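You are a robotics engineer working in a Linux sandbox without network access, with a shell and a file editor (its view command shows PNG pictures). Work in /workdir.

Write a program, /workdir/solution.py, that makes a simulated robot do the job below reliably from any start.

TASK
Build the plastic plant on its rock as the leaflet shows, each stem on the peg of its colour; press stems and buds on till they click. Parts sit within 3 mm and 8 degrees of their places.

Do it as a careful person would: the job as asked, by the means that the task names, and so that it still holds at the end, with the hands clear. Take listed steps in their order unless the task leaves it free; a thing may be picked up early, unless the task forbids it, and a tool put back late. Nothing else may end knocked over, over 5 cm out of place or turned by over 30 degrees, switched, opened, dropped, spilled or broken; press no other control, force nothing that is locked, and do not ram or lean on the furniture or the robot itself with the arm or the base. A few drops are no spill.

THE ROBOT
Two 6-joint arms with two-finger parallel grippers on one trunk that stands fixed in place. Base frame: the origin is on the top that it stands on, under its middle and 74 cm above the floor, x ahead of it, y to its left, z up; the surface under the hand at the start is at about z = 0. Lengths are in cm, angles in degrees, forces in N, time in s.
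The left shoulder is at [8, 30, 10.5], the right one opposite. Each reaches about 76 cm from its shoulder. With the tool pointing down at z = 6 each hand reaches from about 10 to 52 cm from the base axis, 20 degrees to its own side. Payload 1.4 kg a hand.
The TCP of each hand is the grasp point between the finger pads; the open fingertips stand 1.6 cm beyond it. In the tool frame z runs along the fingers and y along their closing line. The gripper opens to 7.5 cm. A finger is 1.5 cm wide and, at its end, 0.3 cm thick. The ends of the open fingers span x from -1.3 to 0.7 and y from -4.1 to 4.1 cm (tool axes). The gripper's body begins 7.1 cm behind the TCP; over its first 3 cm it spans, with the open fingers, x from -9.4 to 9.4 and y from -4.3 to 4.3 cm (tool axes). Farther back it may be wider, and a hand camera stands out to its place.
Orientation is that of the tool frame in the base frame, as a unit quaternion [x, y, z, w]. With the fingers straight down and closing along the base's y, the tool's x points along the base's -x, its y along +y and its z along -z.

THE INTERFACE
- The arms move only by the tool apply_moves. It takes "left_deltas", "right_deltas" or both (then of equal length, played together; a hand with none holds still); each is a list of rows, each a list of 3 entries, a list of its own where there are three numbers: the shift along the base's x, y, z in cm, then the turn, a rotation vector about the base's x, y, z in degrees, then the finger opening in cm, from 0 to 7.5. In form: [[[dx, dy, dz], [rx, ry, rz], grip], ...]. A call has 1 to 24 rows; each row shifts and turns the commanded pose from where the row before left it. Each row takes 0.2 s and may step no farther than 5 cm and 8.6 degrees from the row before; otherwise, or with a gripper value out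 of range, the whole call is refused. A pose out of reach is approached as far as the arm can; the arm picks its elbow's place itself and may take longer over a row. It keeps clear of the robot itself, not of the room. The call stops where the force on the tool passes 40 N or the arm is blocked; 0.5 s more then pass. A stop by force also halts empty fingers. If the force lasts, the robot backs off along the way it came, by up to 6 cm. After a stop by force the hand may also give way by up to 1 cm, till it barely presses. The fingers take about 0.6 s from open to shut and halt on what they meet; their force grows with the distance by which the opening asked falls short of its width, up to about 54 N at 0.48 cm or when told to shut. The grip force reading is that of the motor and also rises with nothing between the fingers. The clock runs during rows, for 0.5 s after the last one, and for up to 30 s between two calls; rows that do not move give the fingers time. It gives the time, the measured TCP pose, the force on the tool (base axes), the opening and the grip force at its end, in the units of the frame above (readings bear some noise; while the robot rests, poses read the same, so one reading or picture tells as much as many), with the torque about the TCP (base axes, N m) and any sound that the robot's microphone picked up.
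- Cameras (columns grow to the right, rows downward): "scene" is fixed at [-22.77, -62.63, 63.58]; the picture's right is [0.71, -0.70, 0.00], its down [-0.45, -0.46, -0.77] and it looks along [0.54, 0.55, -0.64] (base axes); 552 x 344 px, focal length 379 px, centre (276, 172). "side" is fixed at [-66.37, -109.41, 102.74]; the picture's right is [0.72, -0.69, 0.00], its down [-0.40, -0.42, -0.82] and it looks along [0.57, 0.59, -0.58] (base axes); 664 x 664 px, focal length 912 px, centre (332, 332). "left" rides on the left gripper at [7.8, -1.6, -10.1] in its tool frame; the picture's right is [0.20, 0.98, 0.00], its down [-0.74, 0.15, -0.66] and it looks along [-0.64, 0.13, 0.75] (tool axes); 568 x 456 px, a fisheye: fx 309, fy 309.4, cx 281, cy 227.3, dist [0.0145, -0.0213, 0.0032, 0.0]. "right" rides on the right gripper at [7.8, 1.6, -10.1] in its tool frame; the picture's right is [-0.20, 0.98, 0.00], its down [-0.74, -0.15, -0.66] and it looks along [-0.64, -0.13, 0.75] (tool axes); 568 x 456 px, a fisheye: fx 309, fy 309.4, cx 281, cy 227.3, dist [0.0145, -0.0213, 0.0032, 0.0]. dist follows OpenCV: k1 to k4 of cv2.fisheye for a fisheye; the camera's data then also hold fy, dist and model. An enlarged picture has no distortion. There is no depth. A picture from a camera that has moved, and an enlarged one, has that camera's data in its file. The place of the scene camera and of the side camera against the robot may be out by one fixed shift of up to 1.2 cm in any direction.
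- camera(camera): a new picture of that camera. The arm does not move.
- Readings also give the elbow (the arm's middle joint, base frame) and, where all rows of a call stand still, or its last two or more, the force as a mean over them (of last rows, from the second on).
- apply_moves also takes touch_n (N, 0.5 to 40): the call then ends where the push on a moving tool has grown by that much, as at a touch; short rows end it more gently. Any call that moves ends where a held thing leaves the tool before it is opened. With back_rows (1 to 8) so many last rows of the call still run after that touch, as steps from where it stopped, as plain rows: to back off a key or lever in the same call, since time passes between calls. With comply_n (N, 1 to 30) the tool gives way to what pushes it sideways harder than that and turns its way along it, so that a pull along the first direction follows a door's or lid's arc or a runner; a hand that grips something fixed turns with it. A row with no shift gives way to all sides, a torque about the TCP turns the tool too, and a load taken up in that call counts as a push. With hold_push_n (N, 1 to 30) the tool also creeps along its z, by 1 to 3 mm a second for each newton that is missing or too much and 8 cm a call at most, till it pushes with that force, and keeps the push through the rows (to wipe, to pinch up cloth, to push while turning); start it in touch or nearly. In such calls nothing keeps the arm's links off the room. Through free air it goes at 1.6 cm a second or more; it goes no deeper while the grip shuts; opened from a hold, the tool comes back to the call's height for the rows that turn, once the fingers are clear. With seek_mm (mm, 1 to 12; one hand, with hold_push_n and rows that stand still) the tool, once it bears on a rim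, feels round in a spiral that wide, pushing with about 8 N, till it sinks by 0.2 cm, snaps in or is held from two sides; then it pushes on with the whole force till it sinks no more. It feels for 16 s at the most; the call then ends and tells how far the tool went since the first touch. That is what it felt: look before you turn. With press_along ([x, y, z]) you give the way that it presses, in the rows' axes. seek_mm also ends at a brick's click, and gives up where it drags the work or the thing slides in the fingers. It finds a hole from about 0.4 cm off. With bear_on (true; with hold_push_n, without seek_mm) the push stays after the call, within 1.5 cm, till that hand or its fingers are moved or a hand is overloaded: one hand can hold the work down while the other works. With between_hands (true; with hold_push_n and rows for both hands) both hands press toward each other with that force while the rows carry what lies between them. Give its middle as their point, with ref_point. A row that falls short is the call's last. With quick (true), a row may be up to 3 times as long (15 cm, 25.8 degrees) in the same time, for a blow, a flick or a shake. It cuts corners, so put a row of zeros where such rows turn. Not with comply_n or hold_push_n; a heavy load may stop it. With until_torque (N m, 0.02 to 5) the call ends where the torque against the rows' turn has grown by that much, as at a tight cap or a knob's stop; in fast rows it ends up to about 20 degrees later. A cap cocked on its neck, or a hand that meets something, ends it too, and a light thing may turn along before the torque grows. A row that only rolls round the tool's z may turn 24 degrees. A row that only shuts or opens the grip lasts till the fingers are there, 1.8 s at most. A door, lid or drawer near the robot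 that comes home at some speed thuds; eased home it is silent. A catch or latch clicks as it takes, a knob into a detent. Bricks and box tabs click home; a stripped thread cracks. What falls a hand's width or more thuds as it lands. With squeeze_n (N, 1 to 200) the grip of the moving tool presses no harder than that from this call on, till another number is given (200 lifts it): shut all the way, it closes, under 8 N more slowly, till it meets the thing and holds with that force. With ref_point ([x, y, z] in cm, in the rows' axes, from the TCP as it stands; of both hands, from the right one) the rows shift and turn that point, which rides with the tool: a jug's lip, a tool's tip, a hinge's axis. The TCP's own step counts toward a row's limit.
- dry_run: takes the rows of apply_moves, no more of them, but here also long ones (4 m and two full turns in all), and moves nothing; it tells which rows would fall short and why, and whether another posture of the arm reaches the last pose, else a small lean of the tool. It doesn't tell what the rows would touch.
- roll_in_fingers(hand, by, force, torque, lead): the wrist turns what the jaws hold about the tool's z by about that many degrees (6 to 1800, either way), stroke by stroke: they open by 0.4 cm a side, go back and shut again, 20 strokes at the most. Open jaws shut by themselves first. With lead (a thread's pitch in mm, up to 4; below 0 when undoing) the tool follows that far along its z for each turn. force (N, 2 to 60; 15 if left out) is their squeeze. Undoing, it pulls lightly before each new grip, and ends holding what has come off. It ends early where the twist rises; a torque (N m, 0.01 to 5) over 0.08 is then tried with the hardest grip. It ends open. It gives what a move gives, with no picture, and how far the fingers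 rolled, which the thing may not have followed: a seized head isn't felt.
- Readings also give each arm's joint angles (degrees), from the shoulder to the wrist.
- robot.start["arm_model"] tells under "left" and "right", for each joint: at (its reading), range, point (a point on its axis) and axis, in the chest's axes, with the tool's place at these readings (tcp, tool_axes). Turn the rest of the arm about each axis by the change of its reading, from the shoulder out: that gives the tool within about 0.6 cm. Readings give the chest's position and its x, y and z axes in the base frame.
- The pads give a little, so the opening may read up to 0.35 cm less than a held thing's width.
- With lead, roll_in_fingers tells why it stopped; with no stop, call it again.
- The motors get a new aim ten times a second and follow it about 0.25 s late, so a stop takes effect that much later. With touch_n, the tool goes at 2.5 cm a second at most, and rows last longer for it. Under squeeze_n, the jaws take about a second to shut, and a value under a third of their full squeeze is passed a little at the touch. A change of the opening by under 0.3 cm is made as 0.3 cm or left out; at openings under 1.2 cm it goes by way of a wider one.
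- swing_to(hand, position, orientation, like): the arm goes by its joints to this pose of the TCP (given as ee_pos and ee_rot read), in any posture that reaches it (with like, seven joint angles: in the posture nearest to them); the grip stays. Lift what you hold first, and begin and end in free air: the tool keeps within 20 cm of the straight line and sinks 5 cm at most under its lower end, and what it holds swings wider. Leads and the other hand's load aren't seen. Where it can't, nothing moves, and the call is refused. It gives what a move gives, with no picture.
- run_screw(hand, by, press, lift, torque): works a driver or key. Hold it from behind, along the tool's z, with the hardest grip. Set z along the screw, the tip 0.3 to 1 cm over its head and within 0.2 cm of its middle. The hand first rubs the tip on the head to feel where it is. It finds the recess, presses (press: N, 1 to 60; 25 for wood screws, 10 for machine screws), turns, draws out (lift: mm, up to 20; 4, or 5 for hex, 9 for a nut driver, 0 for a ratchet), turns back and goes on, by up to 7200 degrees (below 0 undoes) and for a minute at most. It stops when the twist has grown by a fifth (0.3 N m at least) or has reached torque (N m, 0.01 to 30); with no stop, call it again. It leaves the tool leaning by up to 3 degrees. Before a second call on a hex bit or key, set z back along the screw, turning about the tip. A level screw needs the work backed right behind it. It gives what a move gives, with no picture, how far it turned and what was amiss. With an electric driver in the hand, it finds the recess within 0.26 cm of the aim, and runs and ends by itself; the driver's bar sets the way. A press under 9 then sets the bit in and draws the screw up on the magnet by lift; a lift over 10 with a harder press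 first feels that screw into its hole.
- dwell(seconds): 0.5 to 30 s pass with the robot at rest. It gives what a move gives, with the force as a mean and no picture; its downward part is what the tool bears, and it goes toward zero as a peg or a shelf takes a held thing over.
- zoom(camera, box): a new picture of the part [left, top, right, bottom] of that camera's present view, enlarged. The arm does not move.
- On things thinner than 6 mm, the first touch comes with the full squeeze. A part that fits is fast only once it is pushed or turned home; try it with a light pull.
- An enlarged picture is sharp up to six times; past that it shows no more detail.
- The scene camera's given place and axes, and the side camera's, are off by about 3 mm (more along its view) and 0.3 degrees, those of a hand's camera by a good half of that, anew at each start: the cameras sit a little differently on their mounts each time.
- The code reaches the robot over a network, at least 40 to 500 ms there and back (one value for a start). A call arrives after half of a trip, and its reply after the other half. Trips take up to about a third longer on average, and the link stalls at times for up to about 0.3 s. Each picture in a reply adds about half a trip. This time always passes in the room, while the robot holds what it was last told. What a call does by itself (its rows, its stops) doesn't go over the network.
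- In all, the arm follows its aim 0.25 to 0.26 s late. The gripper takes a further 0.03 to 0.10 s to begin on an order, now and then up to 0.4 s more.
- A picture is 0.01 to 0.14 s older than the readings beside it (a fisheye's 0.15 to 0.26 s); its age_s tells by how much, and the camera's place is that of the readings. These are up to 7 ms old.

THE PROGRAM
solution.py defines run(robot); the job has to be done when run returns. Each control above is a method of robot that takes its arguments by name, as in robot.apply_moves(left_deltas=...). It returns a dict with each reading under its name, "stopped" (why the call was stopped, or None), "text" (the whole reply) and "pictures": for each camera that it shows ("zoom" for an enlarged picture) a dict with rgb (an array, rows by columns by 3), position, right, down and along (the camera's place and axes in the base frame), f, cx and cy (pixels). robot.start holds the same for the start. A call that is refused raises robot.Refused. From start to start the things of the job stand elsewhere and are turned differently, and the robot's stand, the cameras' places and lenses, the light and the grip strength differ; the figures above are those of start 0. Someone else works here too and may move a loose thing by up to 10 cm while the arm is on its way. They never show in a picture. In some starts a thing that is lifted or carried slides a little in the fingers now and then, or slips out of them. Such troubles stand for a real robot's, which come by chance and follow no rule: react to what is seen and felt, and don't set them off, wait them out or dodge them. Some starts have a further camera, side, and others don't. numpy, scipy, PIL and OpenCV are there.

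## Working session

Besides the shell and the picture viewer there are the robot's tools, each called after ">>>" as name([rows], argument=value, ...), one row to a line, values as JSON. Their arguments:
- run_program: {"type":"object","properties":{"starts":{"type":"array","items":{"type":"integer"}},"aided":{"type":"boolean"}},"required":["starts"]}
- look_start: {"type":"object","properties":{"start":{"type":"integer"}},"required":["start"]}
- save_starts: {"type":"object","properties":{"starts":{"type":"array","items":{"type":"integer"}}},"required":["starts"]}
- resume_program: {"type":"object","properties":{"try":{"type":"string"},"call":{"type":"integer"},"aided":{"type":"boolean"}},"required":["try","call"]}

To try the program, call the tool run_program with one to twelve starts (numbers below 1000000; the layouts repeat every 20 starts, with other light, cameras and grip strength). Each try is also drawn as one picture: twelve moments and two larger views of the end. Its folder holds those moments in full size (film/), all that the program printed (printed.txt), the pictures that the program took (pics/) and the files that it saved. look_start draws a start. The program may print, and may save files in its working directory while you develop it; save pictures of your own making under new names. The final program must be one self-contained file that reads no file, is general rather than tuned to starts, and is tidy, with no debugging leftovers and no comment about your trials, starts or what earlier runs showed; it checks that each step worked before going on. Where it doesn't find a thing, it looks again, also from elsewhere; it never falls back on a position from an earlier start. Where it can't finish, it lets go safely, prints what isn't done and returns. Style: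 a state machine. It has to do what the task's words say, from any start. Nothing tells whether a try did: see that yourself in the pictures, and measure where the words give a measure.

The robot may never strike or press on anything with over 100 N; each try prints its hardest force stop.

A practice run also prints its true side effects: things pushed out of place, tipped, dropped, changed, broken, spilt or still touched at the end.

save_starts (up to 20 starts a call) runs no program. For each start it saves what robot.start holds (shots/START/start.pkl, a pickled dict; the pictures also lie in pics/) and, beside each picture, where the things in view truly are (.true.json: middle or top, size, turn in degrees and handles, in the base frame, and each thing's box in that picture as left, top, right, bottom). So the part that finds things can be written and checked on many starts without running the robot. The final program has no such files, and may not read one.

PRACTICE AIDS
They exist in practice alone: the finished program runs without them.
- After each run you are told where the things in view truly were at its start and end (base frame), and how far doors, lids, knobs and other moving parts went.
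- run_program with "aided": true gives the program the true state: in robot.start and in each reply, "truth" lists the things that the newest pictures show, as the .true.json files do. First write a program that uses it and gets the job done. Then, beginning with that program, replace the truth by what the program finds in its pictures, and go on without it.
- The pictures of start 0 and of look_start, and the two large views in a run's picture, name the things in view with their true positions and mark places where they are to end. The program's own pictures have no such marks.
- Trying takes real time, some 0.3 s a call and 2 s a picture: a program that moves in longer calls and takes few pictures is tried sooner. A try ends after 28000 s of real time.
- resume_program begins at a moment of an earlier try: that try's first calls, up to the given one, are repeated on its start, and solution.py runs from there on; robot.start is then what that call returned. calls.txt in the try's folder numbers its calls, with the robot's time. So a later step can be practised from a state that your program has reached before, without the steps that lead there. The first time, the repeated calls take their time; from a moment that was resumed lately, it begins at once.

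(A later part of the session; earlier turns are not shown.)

```bash
cd /workdir && ls && wc -l src/*.py dev/*.py && cat b.sh && cat src/a_head.py
```

```text
b.sh
dev
pics
runs
shots
solution.py
src
start0
tmp
  191 src/a_head.py
  227 src/b_vision.py
  233 src/c_arm.py
   16 dev/a2.py
    9 dev/a3.py
   18 dev/a4.py
   10 dev/a5.py
    8 dev/a6.py
   17 dev/a7.py
   28 dev/a8.py
   37 dev/c1.py
   17 dev/c2.py
   12 dev/c3.py
   10 dev/c4.py
   49 dev/dbg.py
   24 dev/e1.py
   14 dev/e2.py
   39 dev/e3.py
   15 dev/e4.py
   22 dev/e5.py
   22 dev/e6.py
   45 dev/f1.py
   38 dev/f2.py
   26 dev/f3.py
   22 dev/f4.py
   44 dev/kin.py
   17 dev/m2.py
   19 dev/mont.py
   11 dev/mv.py
   23 dev/plot.py
   16 dev/shapes.py
   45 dev/v0.py
   51 dev/v1.py
   80 dev/x1.py
  112 dev/x2.py
   24 dev/x3.py
  105 dev/xlib.py
 1696 total
#!/bin/bash
cd /workdir; cat src/a_head.py src/b_vision.py src/c_arm.py "$@" dev/dbg.py > solution.py; python3 -c "import solution"
"""Builds the plastic plant on its rock.

One hand carries a part while the other one watches from the side. Outline models of the parts
are fitted to both hand cameras' pictures, and the part is steered until its hole is over its
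peg or stem. Lengths are in cm, angles in degrees, forces in N.
"""
from dataclasses import dataclass

import cv2
import numpy as np
from scipy.spatial import cKDTree
from scipy.spatial.transform import Rotation

# --------------------------------------------------------------------------------------------
# Geometry

UP = np.array([0.0, 0.0, 1.0])
norm = np.linalg.norm


def unit(v):
    return v / (norm(v, axis=-1, keepdims=True) + 1e-12)


def turn(axis, angle):
    """Rotation matrix about the base's x (0), y (1) or z (2)."""
    c, s = np.cos(np.radians(angle)), np.sin(np.radians(angle))
    i, j = (axis + 1) % 3, (axis + 2) % 3
    matrix = np.eye(3)
    matrix[i, i], matrix[i, j], matrix[j, i], matrix[j, j] = c, -s, s, c
    return matrix


def rotation(vector):
    return Rotation.from_rotvec(vector, degrees=True).as_matrix()


def rotation_vector(matrix):
    return Rotation.from_matrix(matrix).as_rotvec(degrees=True)


def angle_between(a, b):
    return np.degrees(np.arctan2(norm(np.cross(a, b)), a @ b))


def swing(a, b):
    """The shortest rotation that takes direction a to direction b."""
    axis = np.cross(a, b)
    return rotation(unit(axis if norm(axis) > 1e-9 else np.roll(a, 1)) * angle_between(a, b))


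def bearing(v):
    return np.degrees(np.arctan2(v[1], v[0]))


def wrap(angle, period=360.0):
    return (angle + period / 2) % period - period / 2


def leaning(yaw, pitch):
    """Tool orientation with the fingers tipped from straight down toward the bearing yaw."""
    return turn(2, yaw) @ turn(1, -pitch) @ np.diag([-1.0, 1.0, -1.0])


class Pose:
    def __init__(self, p, R=None):
        self.p = np.array(p, float)
        self.R = np.eye(3) if R is None else np.array(R, float)

    def __matmul__(self, other):
        if isinstance(other, Pose):
            return Pose(self.R @ other.p + self.p, self.R @ other.R)
        return np.asarray(other, float) @ self.R.T + self.p

    @property
    def axis(self):
        return self.R[:, 2]

    def inverse(self):
        return Pose(-self.R.T @ self.p, self.R.T)

    def shifted(self, by):
        return Pose(self.p + by, self.R)

    def turned(self, matrix, about=None):
        about = self.p if about is None else about
        return Pose(about + matrix @ (self.p - about), matrix @ self.R)

    def along(self, distance):
        return self.p + self.axis * distance


class Shape:
    """A union of convex pieces, each given by its corners."""

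    def __init__(self, *pieces):
        self.pieces = pieces
        self.corners = np.concatenate(pieces)
        self.starts = np.cumsum([0] + [len(piece) for piece in pieces])

    def placed(self, pose):
        return Shape(*[pose @ piece for piece in self.pieces])


def lathe(*profile, sides=24):
    """Corners of a convex solid of revolution from (radius, height) pairs."""
    a = np.linspace(0, 2 * np.pi, sides, endpoint=False)
    return np.concatenate([np.c_[r * np.cos(a), r * np.sin(a), np.full(sides, z)]
                           for r, z in profile])


# --------------------------------------------------------------------------------------------
# The kit. Every part has its origin at the mouth of its hole and its z along the hole.

PLANT = {  # stem colour: its rings from the bottom up, and its bud
    "white": (("green", "red", "yellow"), "orange"),
    "black": (("green", "teal", "teal", "red", "yellow"), "purple"),
    "brown": (("green", "green", "teal", "teal", "red", "yellow"), "pink"),
}
HUB_HEIGHT = 1.8
SOCKET_HEIGHT = 1.8
HOLE_DEPTH = 0.9
PEG_HEIGHT = 0.95
PEG_SPACING = 7.0
ROD_RADIUS = 0.2
ROCK_TOP = 1.9
TRAY_FLOOR = 0.4
STEM_LENGTH = {colour: SOCKET_HEIGHT + HUB_HEIGHT * len(rings) + HOLE_DEPTH
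               for colour, (rings, _) in PLANT.items()}
HUES = {"green": (122, 24), "teal": (170, 20), "red": (2, 14), "yellow": (47, 14),
        "purple": (265, 25), "pink": (334, 15), "orange": (24, 12), "brown": (18, 13)}


def blade(length, width):
    """Flat outline of a leaf that points along x."""
    steps = ((0.0, 0.25), (0.32, 0.8), (0.62, 1.0), (0.86, 0.6), (1.0, 0.07))
    return np.array([[t * length, side * w * width / 2] for t, w in steps for side in (1, -1)])


def ring_shape(count, slope, blades):
    hub = lathe((0.59, 0), (0.635, 0.05), (0.635, HUB_HEIGHT - 0.05), (0.59, HUB_HEIGHT))
    leaves = [np.array([[x + 0.55, y, 0.15 + slope * x + face]
                        for x, y in flat for face in (-0.012, 0.012)]) for flat in blades]
    return Shape(hub, *[leaf @ turn(2, 360 / count * i).T for i in range(count) for leaf in leaves])


def frond():
    blades = [blade(2.33, 0.22)]
    for i, length in enumerate((0.6, 0.74, 0.8, 0.78, 0.69, 0.52)):
        for side in (1, -1):
            blades.append(blade(length, 0.18) @ turn(2, side * 65)[:2, :2].T + [0.53 + 0.278 * i, 0])
    return blades


def rod_piece(bottom, top):
    return lathe((ROD_RADIUS, bottom), (ROD_RADIUS, top - 0.06), (0.14, top), sides=16)


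SOCKET = lathe((0.7, 0), (0.7, SOCKET_HEIGHT))
DISC = lathe((1.35, -0.02), (1.35, 0), sides=40)
PEG = Shape(DISC, lathe((0.3, 0), (0.3, PEG_HEIGHT - 0.11), (0.2, PEG_HEIGHT)))
BUD = Shape(lathe((0.62, 0), (0.62, 1.3)),
            lathe((0.68, 1.27), (0.865, 1.49), (0.97, 1.95), (0.8, 2.52), (0.38, 3.02)))


@dataclass
class Kind:
    form: str
    colour: str
    shape: Shape
    radius: float       # of the whole part
    height: float
    grip_height: float  # where the fingers take it
    grip_width: float
    period: float = 0.0  # turn after which it looks the same; 0 for round parts


def ring_kind(colour, count, slope, blades):
    shape = ring_shape(count, slope, blades)
    return Kind("ring", colour, shape, shape.corners[:, 0].max(), HUB_HEIGHT, 1.4, 1.27, 360 / count)


KINDS = {kind.colour: kind for kind in (
    ring_kind("green", 6, 0.245, [blade(2.52, 1.34)]),
    ring_kind("teal", 6, 0.26, frond()),
    ring_kind("red", 7, 0.32, [blade(1.92, 0.82)]),
    ring_kind("yellow", 8, 0.41, [blade(1.55, 0.54)]),
    *(Kind("bud", bud, BUD, 1.0, 3.05, 1.95, 1.95) for _, bud in PLANT.values()),
    *(Kind("stem", colour, Shape(SOCKET, rod_piece(SOCKET_HEIGHT, length)), 0.7, length,
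           max(3.6, length - 6.0), 2 * ROD_RADIUS) for colour, length in STEM_LENGTH.items()))}
```

```bash
cd /workdir && cat src/b_vision.py
```

```text
# --------------------------------------------------------------------------------------------
# Pictures

def sample(image, pixels):
    """Bilinear look-up; zero outside the picture."""
    flat = pixels.reshape(-1, 2).astype(np.float32)
    padded = np.concatenate([flat, np.zeros((-len(flat) % 1024, 2), np.float32)])
    values = cv2.remap(image, padded.reshape(-1, 1024, 2), None, cv2.INTER_LINEAR)
    depth = image.shape[2:]
    return values.reshape((-1,) + depth)[:len(flat)].reshape(pixels.shape[:-1] + depth)


def ramp(value, low, high):
    return np.clip((value - low) / (high - low), 0, 1)


def blur(image, sigma):
    return cv2.GaussianBlur(image, (0, 0), sigma)


class Lens:
    """A camera's place and projection."""

    def __init__(self, picture, pose):
        self.pose = pose
        self.f = np.array([picture["f"], picture.get("fy", picture["f"])], float)
        self.centre = np.array([picture["cx"], picture["cy"]], float)
        self.bend = picture["dist"] if picture.get("model") == "fisheye" else None
        self.size = np.array(picture["rgb"].shape[1::-1])

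    def stretch(self, angle):
        return 1 + sum(k * angle ** (2 * i + 2) for i, k in enumerate(self.bend))

    def project(self, points):
        local = (np.asarray(points, float) - self.pose.p) @ self.pose.R
        if self.bend is None:
            return self.centre + self.f * local[..., :2] / np.maximum(local[..., 2:], 0.5)
        angle = np.arctan2(norm(local[..., :2], axis=-1, keepdims=True), local[..., 2:])
        return self.centre + self.f * unit(local[..., :2]) * angle * self.stretch(np.minimum(angle, 1.3))

    def ray(self, pixels):
        flat = (np.asarray(pixels, float) - self.centre) / self.f
        if self.bend is None:
            return unit(np.concatenate([flat, np.ones_like(flat[..., :1])], -1) @ self.pose.R.T)
        radius = angle = norm(flat, axis=-1, keepdims=True)
        for _ in range(5):
            angle = radius / self.stretch(angle)
        return np.concatenate([unit(flat) * np.sin(angle), np.cos(angle)], -1) @ self.pose.R.T

    def scale(self, point):
        """Pixels per cm at this point."""
        across = unit(np.cross(point - self.pose.p, self.pose.R[:, 1]))
        return norm(self.project(point + 0.1 * across) - self.project(point)) / 0.1

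    def shows(self, pixels, margin=4):
        return ((pixels > margin) & (pixels < self.size - 1 - margin)).all(-1)


def picture_pose(picture):
    return Pose(picture["position"], np.array([picture[k] for k in ("right", "down", "along")]).T)


class View(Lens):
    """A picture with its camera, and the colours and edges in it."""

    def __init__(self, picture, pose):
        super().__init__(picture, pose)
        smooth = blur(picture["rgb"].astype(np.float32), 0.8)
        self.hsv = cv2.cvtColor(smooth / 255, cv2.COLOR_RGB2HSV)
        self.log = np.log(smooth + 25)
        self.grain = max(0.04, 3.5 * np.median(norm(self.log[:, 2:] - self.log[:, :-2], axis=-1)))
        self.tints = {}
        self.covered = np.zeros(self.size[::-1], np.uint8)

    def tint(self, colour):
        """How much each pixel looks like a part of this colour, from 0 to 1."""
        if colour not in self.tints:
            hue, saturation, value = cv2.split(self.hsv)
            if colour == "black":
                like = ramp(value, 0.38, 0.24) * ramp(saturation * value, 0.09, 0.05)
            elif colour == "white":
                like = ramp(value, 0.25, 0.4) * ramp(saturation, 0.26, 0.16)
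            else:
                middle, width = HUES[colour]
                least = 0.2 if colour in ("green", "teal", "purple") else 0.33
                like = (ramp(abs(wrap(hue - middle)), width + 3, width - 3)
                        * ramp(saturation, least, least + 0.2) * ramp(value, 0.03, 0.08))
            self.tints[colour] = like.astype(np.float32)
        return self.tints[colour]

    def border(self, colour, pixels, normals):
        """How much each place looks like the border of a part, the normal pointing out of it."""
        step = norm(sample(self.log, pixels + 1.2 * normals)
                    - sample(self.log, pixels - 1.2 * normals), axis=-1)
        edge = step ** 2 / (step ** 2 + self.grain ** 2) * (0.6 + 0.4 * ramp(step, 0, 0.6))
        tint = self.tint(colour)
        inside, outside = sample(tint, pixels - 2 * normals), sample(tint, pixels + 2 * normals)
        if colour == "white":
            return edge * (0.1 + 0.9 * inside)
        return edge * (0.05 * (1 - outside) + 0.95 * inside * (1 - 0.9 * outside))

    def silhouette(self, shape, pose):
        """The filled silhouette, and the corner numbers that each edge of a piece runs between."""
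        pixels = self.project(pose @ shape.corners).astype(np.float32)
        mask = np.zeros(self.size[::-1], np.uint8)
        edges = []
        for first, end in zip(shape.starts, shape.starts[1:]):
            hull = cv2.convexHull(pixels[first:end], returnPoints=False)[:, 0] + first
            cv2.fillConvexPoly(mask, np.round(pixels[hull] * 16).astype(np.int32), 255, 8, 4)
            edges.append(np.c_[hull, np.roll(hull, -1)])
        return mask, np.concatenate(edges), pixels

    def cover(self, shape, pose):
        """Marks the part of the picture that this shape hides from later fits."""
        self.covered |= cv2.dilate(self.silhouette(shape, pose)[0], np.ones((7, 7)))

    def outline(self, shape, pose, hidden=None, spacing=3.0):
        """Points on the visible outline (in the shape's frame) and their normals in the picture."""
        mask, edges, pixels = self.silhouette(shape, pose)
        runs = pixels[edges[:, 1]] - pixels[edges[:, 0]]
        lengths = norm(runs, axis=1)
        ends = np.cumsum(lengths)
        marks = np.arange(spacing / 2, ends[-1], max(spacing, ends[-1] / 1500))
        which = np.searchsorted(ends, marks)
        share = ((ends[which] - marks) / lengths[which])[:, None]
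        points = shape.corners[edges[which, 0]] * share + shape.corners[edges[which, 1]] * (1 - share)
        normals = unit(runs[which] @ [[0, -1], [1, 0]])
        pixels = self.project(pose @ points)
        free = self.shows(pixels) & (sample(mask, pixels + 2 * normals) < 100)
        free &= sample(self.covered, pixels) < 100
        if hidden is not None:
            free &= sample(self.silhouette(hidden, pose)[0], pixels) < 100
        return points[free], normals[free]


@dataclass
class Match:
    pose: Pose
    quality: float  # share of the outline that the picture bears out


def shortlist(view, shape, colour, guesses, reach, hidden, count):
    """Slides each guess over the picture; returns the poses where the outline fits best."""
    scale = view.scale(guesses[0].p)
    cell = max(1.0, 0.07 * scale)
    gx, gy = cv2.Sobel(view.log, -1, 1, 0) / 4, cv2.Sobel(view.log, -1, 0, 1) / 4
    xx, yy, xy = (gx * gx).sum(-1), (gy * gy).sum(-1), (gx * gy).sum(-1)
    tint = view.tint(colour)
    weight = cv2.dilate(tint, np.ones((5, 5))) / (xx + yy + view.grain ** 2)
    contrast = 0.5 if colour == "white" else 3.0
    features = np.dstack([(xx - yy) * weight, 2 * xy * weight,
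                          cv2.Sobel(tint, -1, 1, 0) * contrast / 4, cv2.Sobel(tint, -1, 0, 1) * contrast / 4])
    features = blur(cv2.resize(features.astype(np.float32), None, fx=1 / cell, fy=1 / cell,
                               interpolation=cv2.INTER_AREA), 1.0)
    span = int(reach * scale / cell) + 1
    padded = cv2.copyMakeBorder(features, span, span + 2, span, span + 2, cv2.BORDER_CONSTANT)
    shifts = np.stack(np.meshgrid(*[np.arange(-span, span + 1)] * 2), -1)
    nearness = 1 - 0.25 * (norm(shifts, axis=-1) / span) ** 2
    found = []
    for guess in guesses:
        points, normals = view.outline(shape, guess, hidden)
        if len(points) < 8:
            continue
        cells = np.round((view.project(guess @ points) + 0.5) / cell - 0.5).astype(int)
        (left, top), (width, height) = cells.min(0), np.ptp(cells, axis=0) + 1
        nx, ny = normals.T
        template = np.zeros((height, width, 4), np.float32)
        np.add.at(template, (cells[:, 1] - top, cells[:, 0] - left),
                  np.c_[nx * nx - ny * ny, 2 * nx * ny, -nx, -ny] / len(points))
        window = padded[top:top + height + 2 * span, left:left + width + 2 * span]
        score = cv2.matchTemplate(window, template, cv2.TM_CCORR) * nearness
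        for _ in range(2):
            _, best, _, spot = cv2.minMaxLoc(score)
            cv2.circle(score, spot, 4, 0, -1)
            middle = guess @ points.mean(0)
            moved = view.ray(view.project(middle) + shifts[spot[1], spot[0]] * cell)
            found.append((best, guess.shifted(view.pose.p + moved * norm(middle - view.pose.p) - middle)))
    return [pose for _, pose in sorted(found, key=lambda entry: -entry[0])[:count]]


def refine(view, shape, colour, guess, spread, hidden):
    """Pulls the outline onto the borders near it. spread: the guess's doubt in cm and degrees."""
    stiffness = np.diag(np.repeat(spread, 3) ** -2.0)
    pose, moved, quality = guess, np.zeros(6), 0.0
    for sigma in np.geomspace(max(1.5, 0.09 * view.scale(guess.p)), 1.2, 4):
        points, normals = view.outline(shape, pose, hidden)
        if len(points) < 8:
            return Match(guess, 0.0)
        probes = np.linspace(-2.5 * sigma, 2.5 * sigma, int(4 * sigma) + 7)
        window = np.exp(-0.5 * (probes / sigma) ** 2) * (probes[1] - probes[0])
        for _ in range(5):
            world = pose @ points
            pixels = view.project(world)
            pull = np.stack([((view.project(world + 0.01 * e) - pixels) * normals).sum(1) / 0.01
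                             for e in np.eye(3)], 1)
            jacobian = np.c_[pull, np.radians(np.cross(world - pose.p, pull))]
            evidence = view.border(colour, pixels[:, None] + probes[:, None] * normals[:, None],
                                   normals[:, None])
            votes = evidence ** 2 * window
            total = votes.sum(1) + 1e-9
            weights = total / (total + 0.15) / (2 * sigma) ** 2
            step = 1.3 * np.linalg.solve(jacobian.T * weights @ jacobian + stiffness,
                                         jacobian.T * weights @ (votes @ probes / total) - stiffness @ moved)
            moved += step
            pose = pose.turned(rotation(step[3:])).shifted(step[:3])
        quality = ramp(evidence[:, abs(probes) < 1.6].max(1), 0.08, 0.4).mean()
    return Match(pose, float(quality))


def match(view, shape, colour, guesses, reach, spread=(0.7, 3.0), hidden=None, tries=3):
    """The best fit of a shape within reach (cm across the view) of any of the guessed poses."""
    matches = [refine(view, shape, colour, pose, spread, hidden)
               for pose in shortlist(view, shape, colour, guesses, reach, hidden, tries)]
    return max(matches, key=lambda m: m.quality, default=Match(guesses[0], 0.0))


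def spun(pose, span, step=4.0):
    """The pose turned about its own axis by every step within the span."""
    return [pose.turned(rotation(pose.axis * a)) for a in np.arange(-span / 2, span / 2 + 0.1, step)]


def rocked(view, pose, span, step=1.5):
    """The pose turned about the line of sight by every step within the span."""
    sight = unit(pose.p - view.pose.p)
    return [pose.turned(rotation(sight * a)) for a in np.arange(-span / 2, span / 2 + 0.1, step)]
```

```bash
cd /workdir && cat src/c_arm.py
```

```text
# --------------------------------------------------------------------------------------------
# The arms

SHOULDER, ELBOW, WRIST_PITCH, WRIST_YAW = 1, 2, 3, 4
JOINT_LIMITS = np.array([[-148, 173], [-88, 118], [2, 175], [-88, 88], [2, 178], [-118, 118]], float)
DEAD_BAND = np.array([0.4, 0.85, 1.0, 0.95, 0.85, 0.8])    # by this a moving joint trails its aim
JOINT_STIFFNESS = np.radians([80, 80, 80, 10, 10, 10])     # N m per degree
SHAKE = (-2.2, 2.0, -1.8, 1.6, -1.45, 1.3, -1.15, 1.0, -0.85, 0.7, 0)
UPPER_ARM, FOREARM, WRIST_LINK = 26.4, np.array([24.5, 0, 6.0]), 7.4
WRIST_TO_TCP = np.array([4.4, 0, 16.63])
FLANGE = turn(1, 90)


class Trouble(Exception):
    """A step did not go as it should."""


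class Arm:
    """Kinematics and state of one arm. joints = motor readings + learned zero offsets."""

    def __init__(self, side, reading):
        self.side = side
        self.sign = 1 if side == "right" else -1
        self.base = np.array(reading["chest position"]) + [6.0, -30.0 * self.sign, 0.0]
        self.offsets = np.zeros(6)
        self.read(reading)
        self.aim = self.motors.copy()
        self.opening = min(7.5, self.width)
        self.picture = reading["pictures"][side]
        self.mount = self.tool.inverse() @ picture_pose(self.picture)
        # Zero offsets turn the tool by degrees, but together they shift it only a little.
        shift = self.jacobian(self.solve(Pose(self.base + [30, 0, -4], leaning(0, 10))))[:3]
        self.doubt = np.linalg.inv(np.eye(6) / 2.0 ** 2 + shift.T @ shift / 0.3 ** 2)

    def read(self, reading):
        tool = Pose(reading[self.side + "_ee_pos"],
                    Rotation.from_quat(reading[self.side + "_ee_rot"]).as_matrix())
        self.motors = self.inverse(tool)[0]
        self.width = reading[self.side + "_gripper_width"]
        self.squeeze = reading[self.side + "_grip_force"]
        self.force = np.array(reading.get(self.side + "_mean force", reading[self.side + "_force"]))

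    @property
    def joints(self):
        return self.motors + self.offsets

    @property
    def tool(self):
        return self.forward(self.joints)

    def chain(self, q):
        """The tool's pose, and a point on each joint's axis with that axis."""
        plane = turn(2, self.sign * q[0])
        shoulder = self.base + plane @ [2.0, 0, 0]
        elbow = shoulder + plane @ turn(1, q[1]) @ [0, 0, UPPER_ARM]
        wrist = elbow + plane @ turn(1, q[1] + q[2] - 90) @ FOREARM
        link = plane @ turn(1, q[1] + q[2] + q[3] - 90)
        hand = wrist + link[:, 0] * WRIST_LINK
        yawed = link @ turn(2, self.sign * (90 - q[4]))
        R = yawed @ turn(0, self.sign * q[5]) @ FLANGE
        axes = [self.sign * UP, *[plane[:, 1]] * 3, -self.sign * link[:, 2], self.sign * yawed[:, 0]]
        return (Pose(hand + R @ WRIST_TO_TCP, R),
                np.array([self.base, shoulder, elbow, wrist, hand, hand]), np.array(axes))

    def forward(self, q):
        return self.chain(q)[0]

    def jacobian(self, q, point=None):
        """Shift of a point that rides with the tool, and the tool's turn, per degree of each joint."""
        tool, places, axes = self.chain(q)
        return np.r_[np.radians(np.cross(axes, (tool.p if point is None else point) - places)).T, axes.T]

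    def inverse(self, tool):
        """Joint angles for a pose of the tool, and the cosine of the elbow's bend."""
        hand = tool.p - tool.R @ WRIST_TO_TCP - self.base
        heading = bearing(hand)
        R = turn(2, -heading) @ tool.R @ FLANGE.T
        pitch = bearing([R[0, 0], -R[2, 0]])
        R = turn(1, -pitch) @ R
        yaw = bearing(R[:, 0])
        roll = bearing((turn(2, -yaw) @ R)[1:, 1])
        out = norm(hand[:2]) - 2.0 - WRIST_LINK * np.cos(np.radians(pitch))
        rise = hand[2] + WRIST_LINK * np.sin(np.radians(pitch))
        fore = norm(FOREARM)
        cosine = (out ** 2 + rise ** 2 - UPPER_ARM ** 2 - fore ** 2) / (2 * UPPER_ARM * fore)
        bend = np.arccos(np.clip(cosine, -1, 1))
        shoulder = bearing([rise, out]) - bearing([UPPER_ARM + fore * np.cos(bend), fore * np.sin(bend)])
        elbow = np.degrees(bend) + bearing(FOREARM[::2])
        return np.array([self.sign * heading, shoulder, elbow, pitch - shoulder - elbow + 90,
                         90 - self.sign * yaw, self.sign * roll]), cosine

    def solve(self, tool, margin=3.0):
        """Joint angles for a pose of the tool; None where it is out of reach."""
        q, cosine = self.inverse(tool)
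        motors = q - self.offsets
        within = (motors > JOINT_LIMITS[:, 0] + margin) & (motors < JOINT_LIMITS[:, 1] - margin)
        return q if abs(cosine) < 0.93 and within.all() else None

    def level(self, seen_up, doubt=0.7):
        """Learns the zero offsets from the axis of a thing that stands upright."""
        sensitivity = self.jacobian(self.joints)[3:5]
        error = rotation_vector(swing(seen_up, UP))[:2]
        gain = self.doubt @ sensitivity.T @ np.linalg.inv(
            sensitivity @ self.doubt @ sensitivity.T + np.eye(2) * doubt ** 2)
        self.offsets = self.offsets + gain @ error
        self.doubt = self.doubt - gain @ sensitivity @ self.doubt

    def lens(self):
        return Lens(self.picture, self.tool @ self.mount)

    def aims_along(self, waypoints, stride):
        """Motor aims, row by row, that lead through these joint angles in spite of the friction.

        The last aim lies in the middle of the dead bands, where the joints do not creep.
        """
        here, lead, aims = self.motors, np.zeros(6), []
        for q in waypoints:
            goal = q - self.offsets
            way = goal - here
            lead = np.clip(lead + way / 0.15, -1, 1)
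            rows = int(max(norm(self.forward(goal).p - self.forward(here).p) / stride,
                           abs(way).sum() / 7.0)) + 1
            aims += [here + way * k / rows + lead * DEAD_BAND for k in range(1, rows + 1)]
            here = goal
        return aims + [aims[-1]] * 3 + [here]

    def in_steps(self, aims):
        """The same aims with others put in wherever a row would be too long."""
        steps, last = [], self.aim
        for aim in aims:
            a, b = self.forward(last), self.forward(aim)
            count = int(max(norm(b.p - a.p) / 4.5, norm(rotation_vector(b.R @ a.R.T)) / 8.0)) + 1
            steps += [last + (aim - last) * k / count for k in range(1, count + 1)]
            last = aim
        return steps

    def rows_for(self, aims):
        """Rows for apply_moves; the arm's aim then is the last of these."""
        rows = []
        for aim in aims:
            a, b = self.forward(self.aim), self.forward(aim)
            rows.append([(b.p - a.p).tolist(), rotation_vector(b.R @ a.R.T).tolist(), self.opening])
            self.aim = aim
        return rows


class Rig:
    """The robot: both arms and their cameras."""

    def __init__(self, robot):
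        self.robot = robot
        self.arms = [Arm(side, robot.start) for side in ("left", "right")]
        self.clicked = False

    def other(self, arm):
        return self.arms[arm is self.arms[0]]

    def send(self, aims, rest=0, **options):
        """Plays rows of motor aims ({arm: [aim, ...]}), then rests for some rows."""
        aims = {arm: arm.in_steps(rows) for arm, rows in aims.items()}
        count = max(len(rows) for rows in aims.values()) + rest
        aims = {arm: rows + [rows[-1] if rows else arm.aim] * (count - len(rows))
                for arm, rows in aims.items()}
        for first in range(0, count, 24):
            reply = self.robot.apply_moves(**options, **{
                arm.side + "_deltas": arm.rows_for(rows[first:first + 24]) for arm, rows in aims.items()})
            for arm in self.arms:
                arm.read(reply)
            self.clicked |= "snap" in reply["text"] or "click" in reply["text"]
            if reply["stopped"]:
                for arm in aims:
                    arm.aim = arm.motors.copy()
                raise Trouble("the arm was stopped: " + str(reply["stopped"]))

    def move(self, paths, stride=3.0, **options):
        """Moves through joint angles ({arm: [q, ...]})."""
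        self.send({arm: arm.aims_along(path, stride) for arm, path in paths.items()}, **options)

    def glide(self, arm, goal, stride=1.0):
        """Moves the tool along a straight line."""
        start = arm.tool
        spin = rotation_vector(goal.R @ start.R.T)
        count = int(max(norm(goal.p - start.p) / stride, norm(spin) / 4)) + 1
        path = [arm.solve(start.turned(rotation(spin * t)).shifted((goal.p - start.p) * t), 0.0)
                for t in np.arange(1, count + 1) / count]
        if any(q is None for q in path):
            raise Trouble("the pose is out of reach")
        self.move({arm: path})

    def settle(self, arm, goal, tolerance):
        """Takes out what friction has left of the way to a pose."""
        for _ in range(3):
            if norm(goal.p - arm.tool.p) < tolerance:
                return
            self.glide(arm, goal)

    def nudge(self, arm, change):
        """Turns joints by fractions of a degree. A shake that dies away keeps them from sticking."""
        aim, band = arm.aim + change, DEAD_BAND * np.sign(change)
        self.send({arm: [aim + band * share for share in SHAKE]})

    def press(self, arm, start, point, direction, force):
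        """Pushes a point of the tool along a line with this force, keeping the tool as at start."""
        goal = start.shifted(direction * max(0.0, (arm.tool.p - start.p) @ direction))
        q, ahead = arm.solve(goal, 0.0), arm.solve(goal.shifted(direction), 0.0)
        if q is None or ahead is None:
            raise Trouble("the pose is out of reach")
        torques = np.degrees(arm.jacobian(q, goal @ point)[:3].T @ direction) * force / 100
        lead = np.clip((ahead - q) / 0.5, -1, 1) * DEAD_BAND
        self.send({arm: [q - arm.offsets + lead + torques / JOINT_STIFFNESS]}, rest=3)

    def relax(self, arm):
        """Takes off whatever force the arm exerts."""
        self.send({arm: [(arm.aim + arm.motors) / 2, arm.motors]}, rest=1)
        self.send({arm: [arm.motors]})

    def grip(self, arm, opening, squeeze=200):
        arm.opening = float(opening)
        self.send({arm: []}, rest=4, squeeze_n=squeeze)

    def look(self, arm, point=None, radius=None):
        """A picture from the hand's camera; enlarged to this radius round a point, if given."""
        if point is None:
            picture = self.robot.camera(camera=arm.side)["pictures"][arm.side]
        else:
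            lens = arm.lens()
            half = np.clip(radius * lens.scale(point), 38, lens.size.min() / 2 - 1)
            middle = np.clip(lens.project(point), half, lens.size - half)
            box = [int(v) for v in np.r_[middle - half, middle + half]]
            picture = self.robot.zoom(camera=arm.side, box=box)["pictures"]["zoom"]
        return View(picture, arm.tool @ arm.mount)
```

```bash
cd /workdir && cat dev/x2.py && cat dev/dbg.py
```

```text
def fingers(width):
    side=[(0.72,1.62,.32),(-.58,1.62,.32),(-4.5,-2.8,1.3),(.72,-2.8,1.3)]
    return Shape(*[np.array([[x,s*(width/2+t*k),z] for x,z,t in side for k in(0,1)]) for s in(1,-1)])
def held_frame(kind,theta):
    R=leaning(0,theta).T
    return Pose(np.array([0.05,0,1.0 if kind.form=='ring' else 0.6])-R[:,2]*kind.grip_height,R)
def watch_q(arm,target,el,dist=25,dyaw=0):
    yaw=bearing(target-arm.base)+dyaw; R=leaning(yaw,90-el-19)
    d=turn(2,yaw)@turn(1,el)@[1,0,0]; return arm.solve(Pose(target-d*dist-R@arm.mount.p,R))
def high(rig,arm,z=19):
    t=arm.tool; yaw=bearing(t.p-arm.base); r=min(norm((t.p-arm.base)[:2]),30)
    return arm.solve(Pose(np.r_[arm.base[:2],z]+turn(2,yaw)@[r,0,0],leaning(yaw,25)))
def home(arm): return arm.solve(Pose([28,-29*arm.sign,19],leaning(0,25)))
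def pick(rig,arm,kind,pos,theta,yaw=None):
    yaw=bearing(pos-arm.base) if yaw is None else yaw
    H=held_frame(kind,theta); part=Pose(pos,turn(2,yaw)); tool=part@H.inverse()
    arm.opening=kind.grip_width+(2.2 if kind.form=='stem' else 1.0)
    back=-tool.axis*3.0 if kind.form!='stem' else turn(2,yaw)@[-3.5,0,1.0]
    rig.move({arm:[arm.solve(tool.shifted(back+[0,0,8] if kind.form!='stem' else back*2+[0,0,5])),arm.solve(tool.shifted(back))]})
    v=rig.look(arm,part.along(min(kind.height/2,2.5)),kind.radius+1.5 if kind.form!='stem' else 4)
    v.cover(fingers(arm.width),arm.tool)
    m=match(v,kind.shape,kind.colour,spun(part,kind.period) if kind.period else rocked(v,part,6),2.0,(.7,3 if kind.period else 1))
    print('seen',kind.colour,m.pose.p,m.pose.axis,round(m.quality,2))
    if kind.form=='ring':
        rel=arm.tool.inverse()@m.pose; arm.level(m.pose.axis); m.pose=arm.tool@rel; print('  offsets',arm.offsets,m.pose.p,m.pose.axis)
    part=Pose(m.pose.p,turn(2,yaw)); tool=part@H.inverse()
    return m.pose.turned(swing(m.pose.axis,UP)),tool,back
def take(rig,arm,kind,seen,tool,back,squeeze=200):
    rig.glide(arm,tool.shifted(back*.6)); rig.glide(arm,tool); e=arm.tool.p-tool.p; rig.settle(arm,tool,.12); print(' err',e,arm.tool.p-tool.p)
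    rig.grip(arm,0,squeeze)
    held=arm.tool.inverse()@seen
    rig.glide(arm,arm.tool.shifted(UP*3))
    g=arm.tool@held; v=rig.look(arm,g.along(min(kind.height/2,1.5)),kind.radius+.7 if kind.form!='stem' else 3)
    v.cover(fingers(arm.width),arm.tool)
    m=match(v,kind.shape,kind.colour,spun(g,8) if kind.period else rocked(v,g,9),0.7,(.3,2))
    h2=arm.tool.inverse()@m.pose; print('held',held.p,held.axis,'->',h2.p,h2.axis,round(m.quality,2),'width',arm.width,arm.squeeze)
    return h2
def offset(views,parts,targets):
    A=[];b=[];N=[];T=[]
    for i,(v,m,t) in enumerate(zip(views,parts,targets)):
        r=unit(t.p-v.pose.p); n=unit(np.cross(r,t.axis)); A.append(n); b.append(n@(t.p-m.p)); N.append(np.cross(m.axis,n)); T.append(-np.degrees(n@m.axis))
        if i: w=np.cross(n,r); A.append(w); b.append(w@(t.p-m.p))
    return np.linalg.solve(A,b),np.linalg.solve(N+[parts[0].axis],T+[0])
def align(rig,arm,eye,kind,held,tshape,tcol,obs_t,gap=.4,rounds=10):
    own_t=obs_t; fine=False; reach=1.5; delta=np.zeros(3)
    for it in range(rounds):
        g=arm.tool@held; rad=max(kind.radius+.4,2.6); hid=fingers(arm.width).placed(held.inverse())
        v1=rig.look(arm,g.p-UP*.5,rad); v2=rig.look(eye,g.p+delta,rad+(1.0 if it==0 else 0))
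        m1=match(v1,kind.shape,kind.colour,[g] if kind.period else rocked(v1,g,3),.4,(.2,1.5),hid)
        g2=m1.pose.shifted(delta)
        m2=match(v2,kind.shape,kind.colour,spun(g2,8) if kind.period else rocked(v2,g2,6),reach,(.7,2),hid); delta=m2.pose.p-m1.pose.p
        for v,m in((v1,m1),(v2,m2)): v.cover(kind.shape,m.pose); v.cover(hid,m.pose)
        t1=match(v1,tshape,tcol,rocked(v1,own_t,3),reach,(.5,1.5)); t2=match(v2,tshape,tcol,rocked(v2,obs_t,3),reach,(.5,1.5)); obs_t=t2.pose; reach=.6
        D,w=offset([v1,v2],[m1.pose,m2.pose],[t1.pose,t2.pose]); own_t=Pose(m1.pose.p+D)
        J=arm.jacobian(arm.joints,m1.pose.p); dq=np.linalg.solve(J[:3,[3,4,1]],D); land=J[:3,[3,4]]@dq[:2]
        print(it,'D',D,'w',w[:2].round(1),'land',land,'q',np.round([m1.quality,m2.quality,t1.quality,t2.quality],2),'delta',delta)
        if -D[2]<.12: rig.glide(arm,arm.tool.shifted(UP*(D[2]+gap)))
        elif norm(land)>.4 or norm(w)>2.0 or -D[2]>.8:
            goal=arm.tool.turned(rotation(w),m1.pose.p).shifted(D+UP*gap); rig.glide(arm,goal); fine=False; print('   coarse err',arm.tool.p-goal.p)
        elif norm(land)>.055+.005*it:
            p0=arm.tool.p; ch=np.zeros(6); ch[3:5]=dq[:2]*(abs(dq[:2])*norm(J[:3,3:5],axis=0)>.035)
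            if not fine: ch[3:5]+=(ch[3:5]!=0)*(arm.motors-arm.aim)[3:5]
            else: ch*=.7
            fine=True; rig.nudge(arm,ch); print('   fine',dq[:2],ch[3:5],arm.tool.p-p0)
        else: return held,dq[2],J,(v2,m2.pose,t2.pose)
    raise Trouble('no alignment')
def depth(rig,eye,k,guess,tip,hid=None,reach=1.0):
    v=rig.look(eye,guess.p,max(k.radius+.6,2.6)); m=match(v,k.shape,k.colour,[guess],reach,(.2,2),hid); print('  depth',tip.p-m.pose.p,m.pose.axis,round(m.quality,2)); return m.pose
def mate(rig,arm,k,held,tshape,tcol,tip,theta,el):
    eye=rig.other(arm); eye.opening=7.5
    yaw=bearing(tip.p-arm.base); goal=Pose(tip.along(1.2),turn(2,yaw))@held_frame(k,theta).inverse()
    up=max(2,19-goal.p[2])
    rig.move({eye:[high(rig,eye),watch_q(eye,tip.p,el)],arm:[high(rig,arm),arm.solve(goal.shifted(UP*up)),arm.solve(goal.shifted(UP*1)),arm.solve(goal)]})
    held,d1,J,(v2,m2,tip)=align(rig,arm,eye,k,held,tshape,tcol,tip)
    print('ALIGNED',arm.tool.p,arm.force); hid=fingers(arm.width).placed(held.inverse())
    q=arm.joints.copy(); q[1]+=d1+.3/-J[2,1]; z0=arm.tool.p.copy()
    rig.move({arm:[q]},stride=.3,rest=2); print('down',arm.tool.p-z0,arm.force,arm.aim-arm.motors)
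    m2=depth(rig,eye,k,m2.shifted(arm.tool.p-z0),tip,hid)
    if k.form=='ring':
        rig.glide(arm,arm.tool.shifted(-UP*1.0),.3); print('down',arm.tool.p-z0,arm.force,arm.aim-arm.motors); m2=depth(rig,eye,k,m2.shifted(-UP),tip,hid)
    else:
        st=arm.tool; rig.clicked=False
        for F in (1,3,5,7,9,11,13,15,17,19,21,23,25):
            rig.press(arm,st,held.p,-UP,F); print(F,arm.tool.p-z0,arm.force,rotation_vector(arm.tool.R@st.R.T).round(1),arm.width,arm.squeeze)
            if rig.clicked: break
        m2=depth(rig,eye,k,m2.shifted(-UP*.6),tip,hid)
        rig.relax(arm); print(arm.tool.p-z0,arm.force)
    rig.grip(arm,k.grip_width+1.5); rig.glide(arm,arm.tool.shifted(turn(2,yaw)@[-4,0,2]))
    rig.look(eye)
    if k.form!='ring': depth(rig,eye,k,m2,tip)
    return tip
PEGTIP=PEG.placed(Pose([0,0,-PEG_HEIGHT]))
def run(robot):
    rig=Rig(robot); L,R=rig.arms
    rig.move({a:[home(a)] for a in rig.arms})
    pick(rig,R,KINDS['yellow'],np.array([33.8,-14.7,.4]),22)
    rig.glide(R,R.tool.shifted(UP*8),3)
    pick(rig,L,KINDS['green'],np.array([27,18.8,.4]),22)
    rig.glide(L,L.tool.shifted(UP*8),3)
    k=KINDS['white']
    held=take(rig,R,k,*pick(rig,R,k,np.array([46,-22.7,.4]),22))
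    tip=mate(rig,R,k,held,PEGTIP,'white',Pose([33,-5,2.8]),22,20)
    top=Pose(tip.p+UP*(k.height-PEG_HEIGHT))
    for i,(arm,c,p) in enumerate(((L,'green',[27,18.8,.4]),(R,'red',[26.6,-14.6,.4]),(R,'yellow',[33.8,-14.7,.4]))):
        k=KINDS[c]; rig.move({a:[high(rig,a),home(a)] for a in rig.arms})
        held=take(rig,arm,k,*pick(rig,arm,k,np.array(p),22),squeeze=20)
        mate(rig,arm,k,held,Shape(rod_piece(-(6.3-1.8*i),0)),'white',top,22,5)
    k=KINDS['orange']; arm=R; rig.move({a:[high(rig,a),home(a)] for a in rig.arms})
    held=take(rig,arm,k,*pick(rig,arm,k,np.array([39.6,-32.3,.4]),22))
    mate(rig,arm,k,held,Shape(rod_piece(-.9,0)),'white',top,22,5)
    rig.move({a:[high(rig,a),home(a)] for a in rig.arms})

# ---------------- development only ----------------
import pickle, os, time
np.set_printoptions(precision=2,suppress=True,linewidth=200)
LOG=[]; _n=[0]
def _draw(view,shape,pose,hidden,col):
    pts,_=view.outline(shape,pose,hidden,2.0)
    if len(pts):
        u=np.round(view.project(pose@pts)).astype(int); view.dbg[u[:,1],u[:,0]]=col
_vinit=View.__init__
def _vi(self,picture,pose):
    _vinit(self,picture,pose); self.dbg=picture['rgb'].copy(); _n[0]+=1; self.n=_n[0]
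    self.meta={k:(v if k!='rgb' else v.shape) for k,v in picture.items()}
    os.makedirs('v',exist_ok=True); cv2.imwrite(f'v/raw_{self.n:03d}.png',picture['rgb'][...,::-1])
View.__init__=_vi
_match=match
def match(view,shape,colour,guesses,reach,spread=(0.7,3.0),hidden=None,tries=3):
    m=_match(view,shape,colour,guesses,reach,spread,hidden,tries)
    _draw(view,shape,m.pose,hidden,(255,0,255) if colour not in('purple','pink','red') else (0,255,0))
    view.k=getattr(view,'k',0)+1
    if view.k<8: cv2.putText(view.dbg,f'{view.n} {colour} {m.quality:.2f}',(3,16*view.k),0,.55,(255,255,0),1)
    cv2.imwrite(f'v/fit_{view.n:03d}.jpg',view.dbg[...,::-1],[1,92])
    P=lambda p:(p.p,p.R)
    LOG.append(dict(n=view.n,meta=view.meta,cam=P(view.pose),colour=colour,pieces=shape.pieces if len(shape.pieces)<5 else None,guesses=[P(g) for g in guesses],reach=reach,spread=spread,hidden=hidden.pieces if hidden else None,pose=P(m.pose),q=m.quality))
    return m
_send=Rig.send
MOVES=[]
def _s(self,aims,rest=1,**o):
    b={a.side:(a.aim.copy(),a.motors.copy()) for a in aims}
    try: _send(self,aims,rest,**o)
    finally:
        for a in aims: MOVES.append(dict(side=a.side,aim0=b[a.side][0],m0=b[a.side][1],aims=np.array(aims[a]),aim=a.aim.copy(),m=a.motors.copy(),force=a.force.copy(),width=a.width,n=_n[0]))
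Rig.send=_s
_SKIP=('left_','right_','chest','t:')
def _wrap_robot(robot):
    am=robot.apply_moves
    def f(**kw):
        r=am(**kw); ex=[l for l in r['text'].split('\n') if not(l.startswith(_SKIP) or 'joints allow' in l) and l.strip()]
        if ex or r['stopped']: print('   >>',r['t'],r['stopped'],ex)
        return r
    class W:
        def __getattr__(s,k): return f if k=='apply_moves' else getattr(robot,k)
    return W()
_run=run
def run(robot):
    t=time.time()
    try: _run(_wrap_robot(robot))
    finally:
        pickle.dump(LOG,open('fits.pkl','wb')); pickle.dump(MOVES,open('moves.pkl','wb')); print('real time',round(time.time()-t),'cpu',round(time.process_time()))
```

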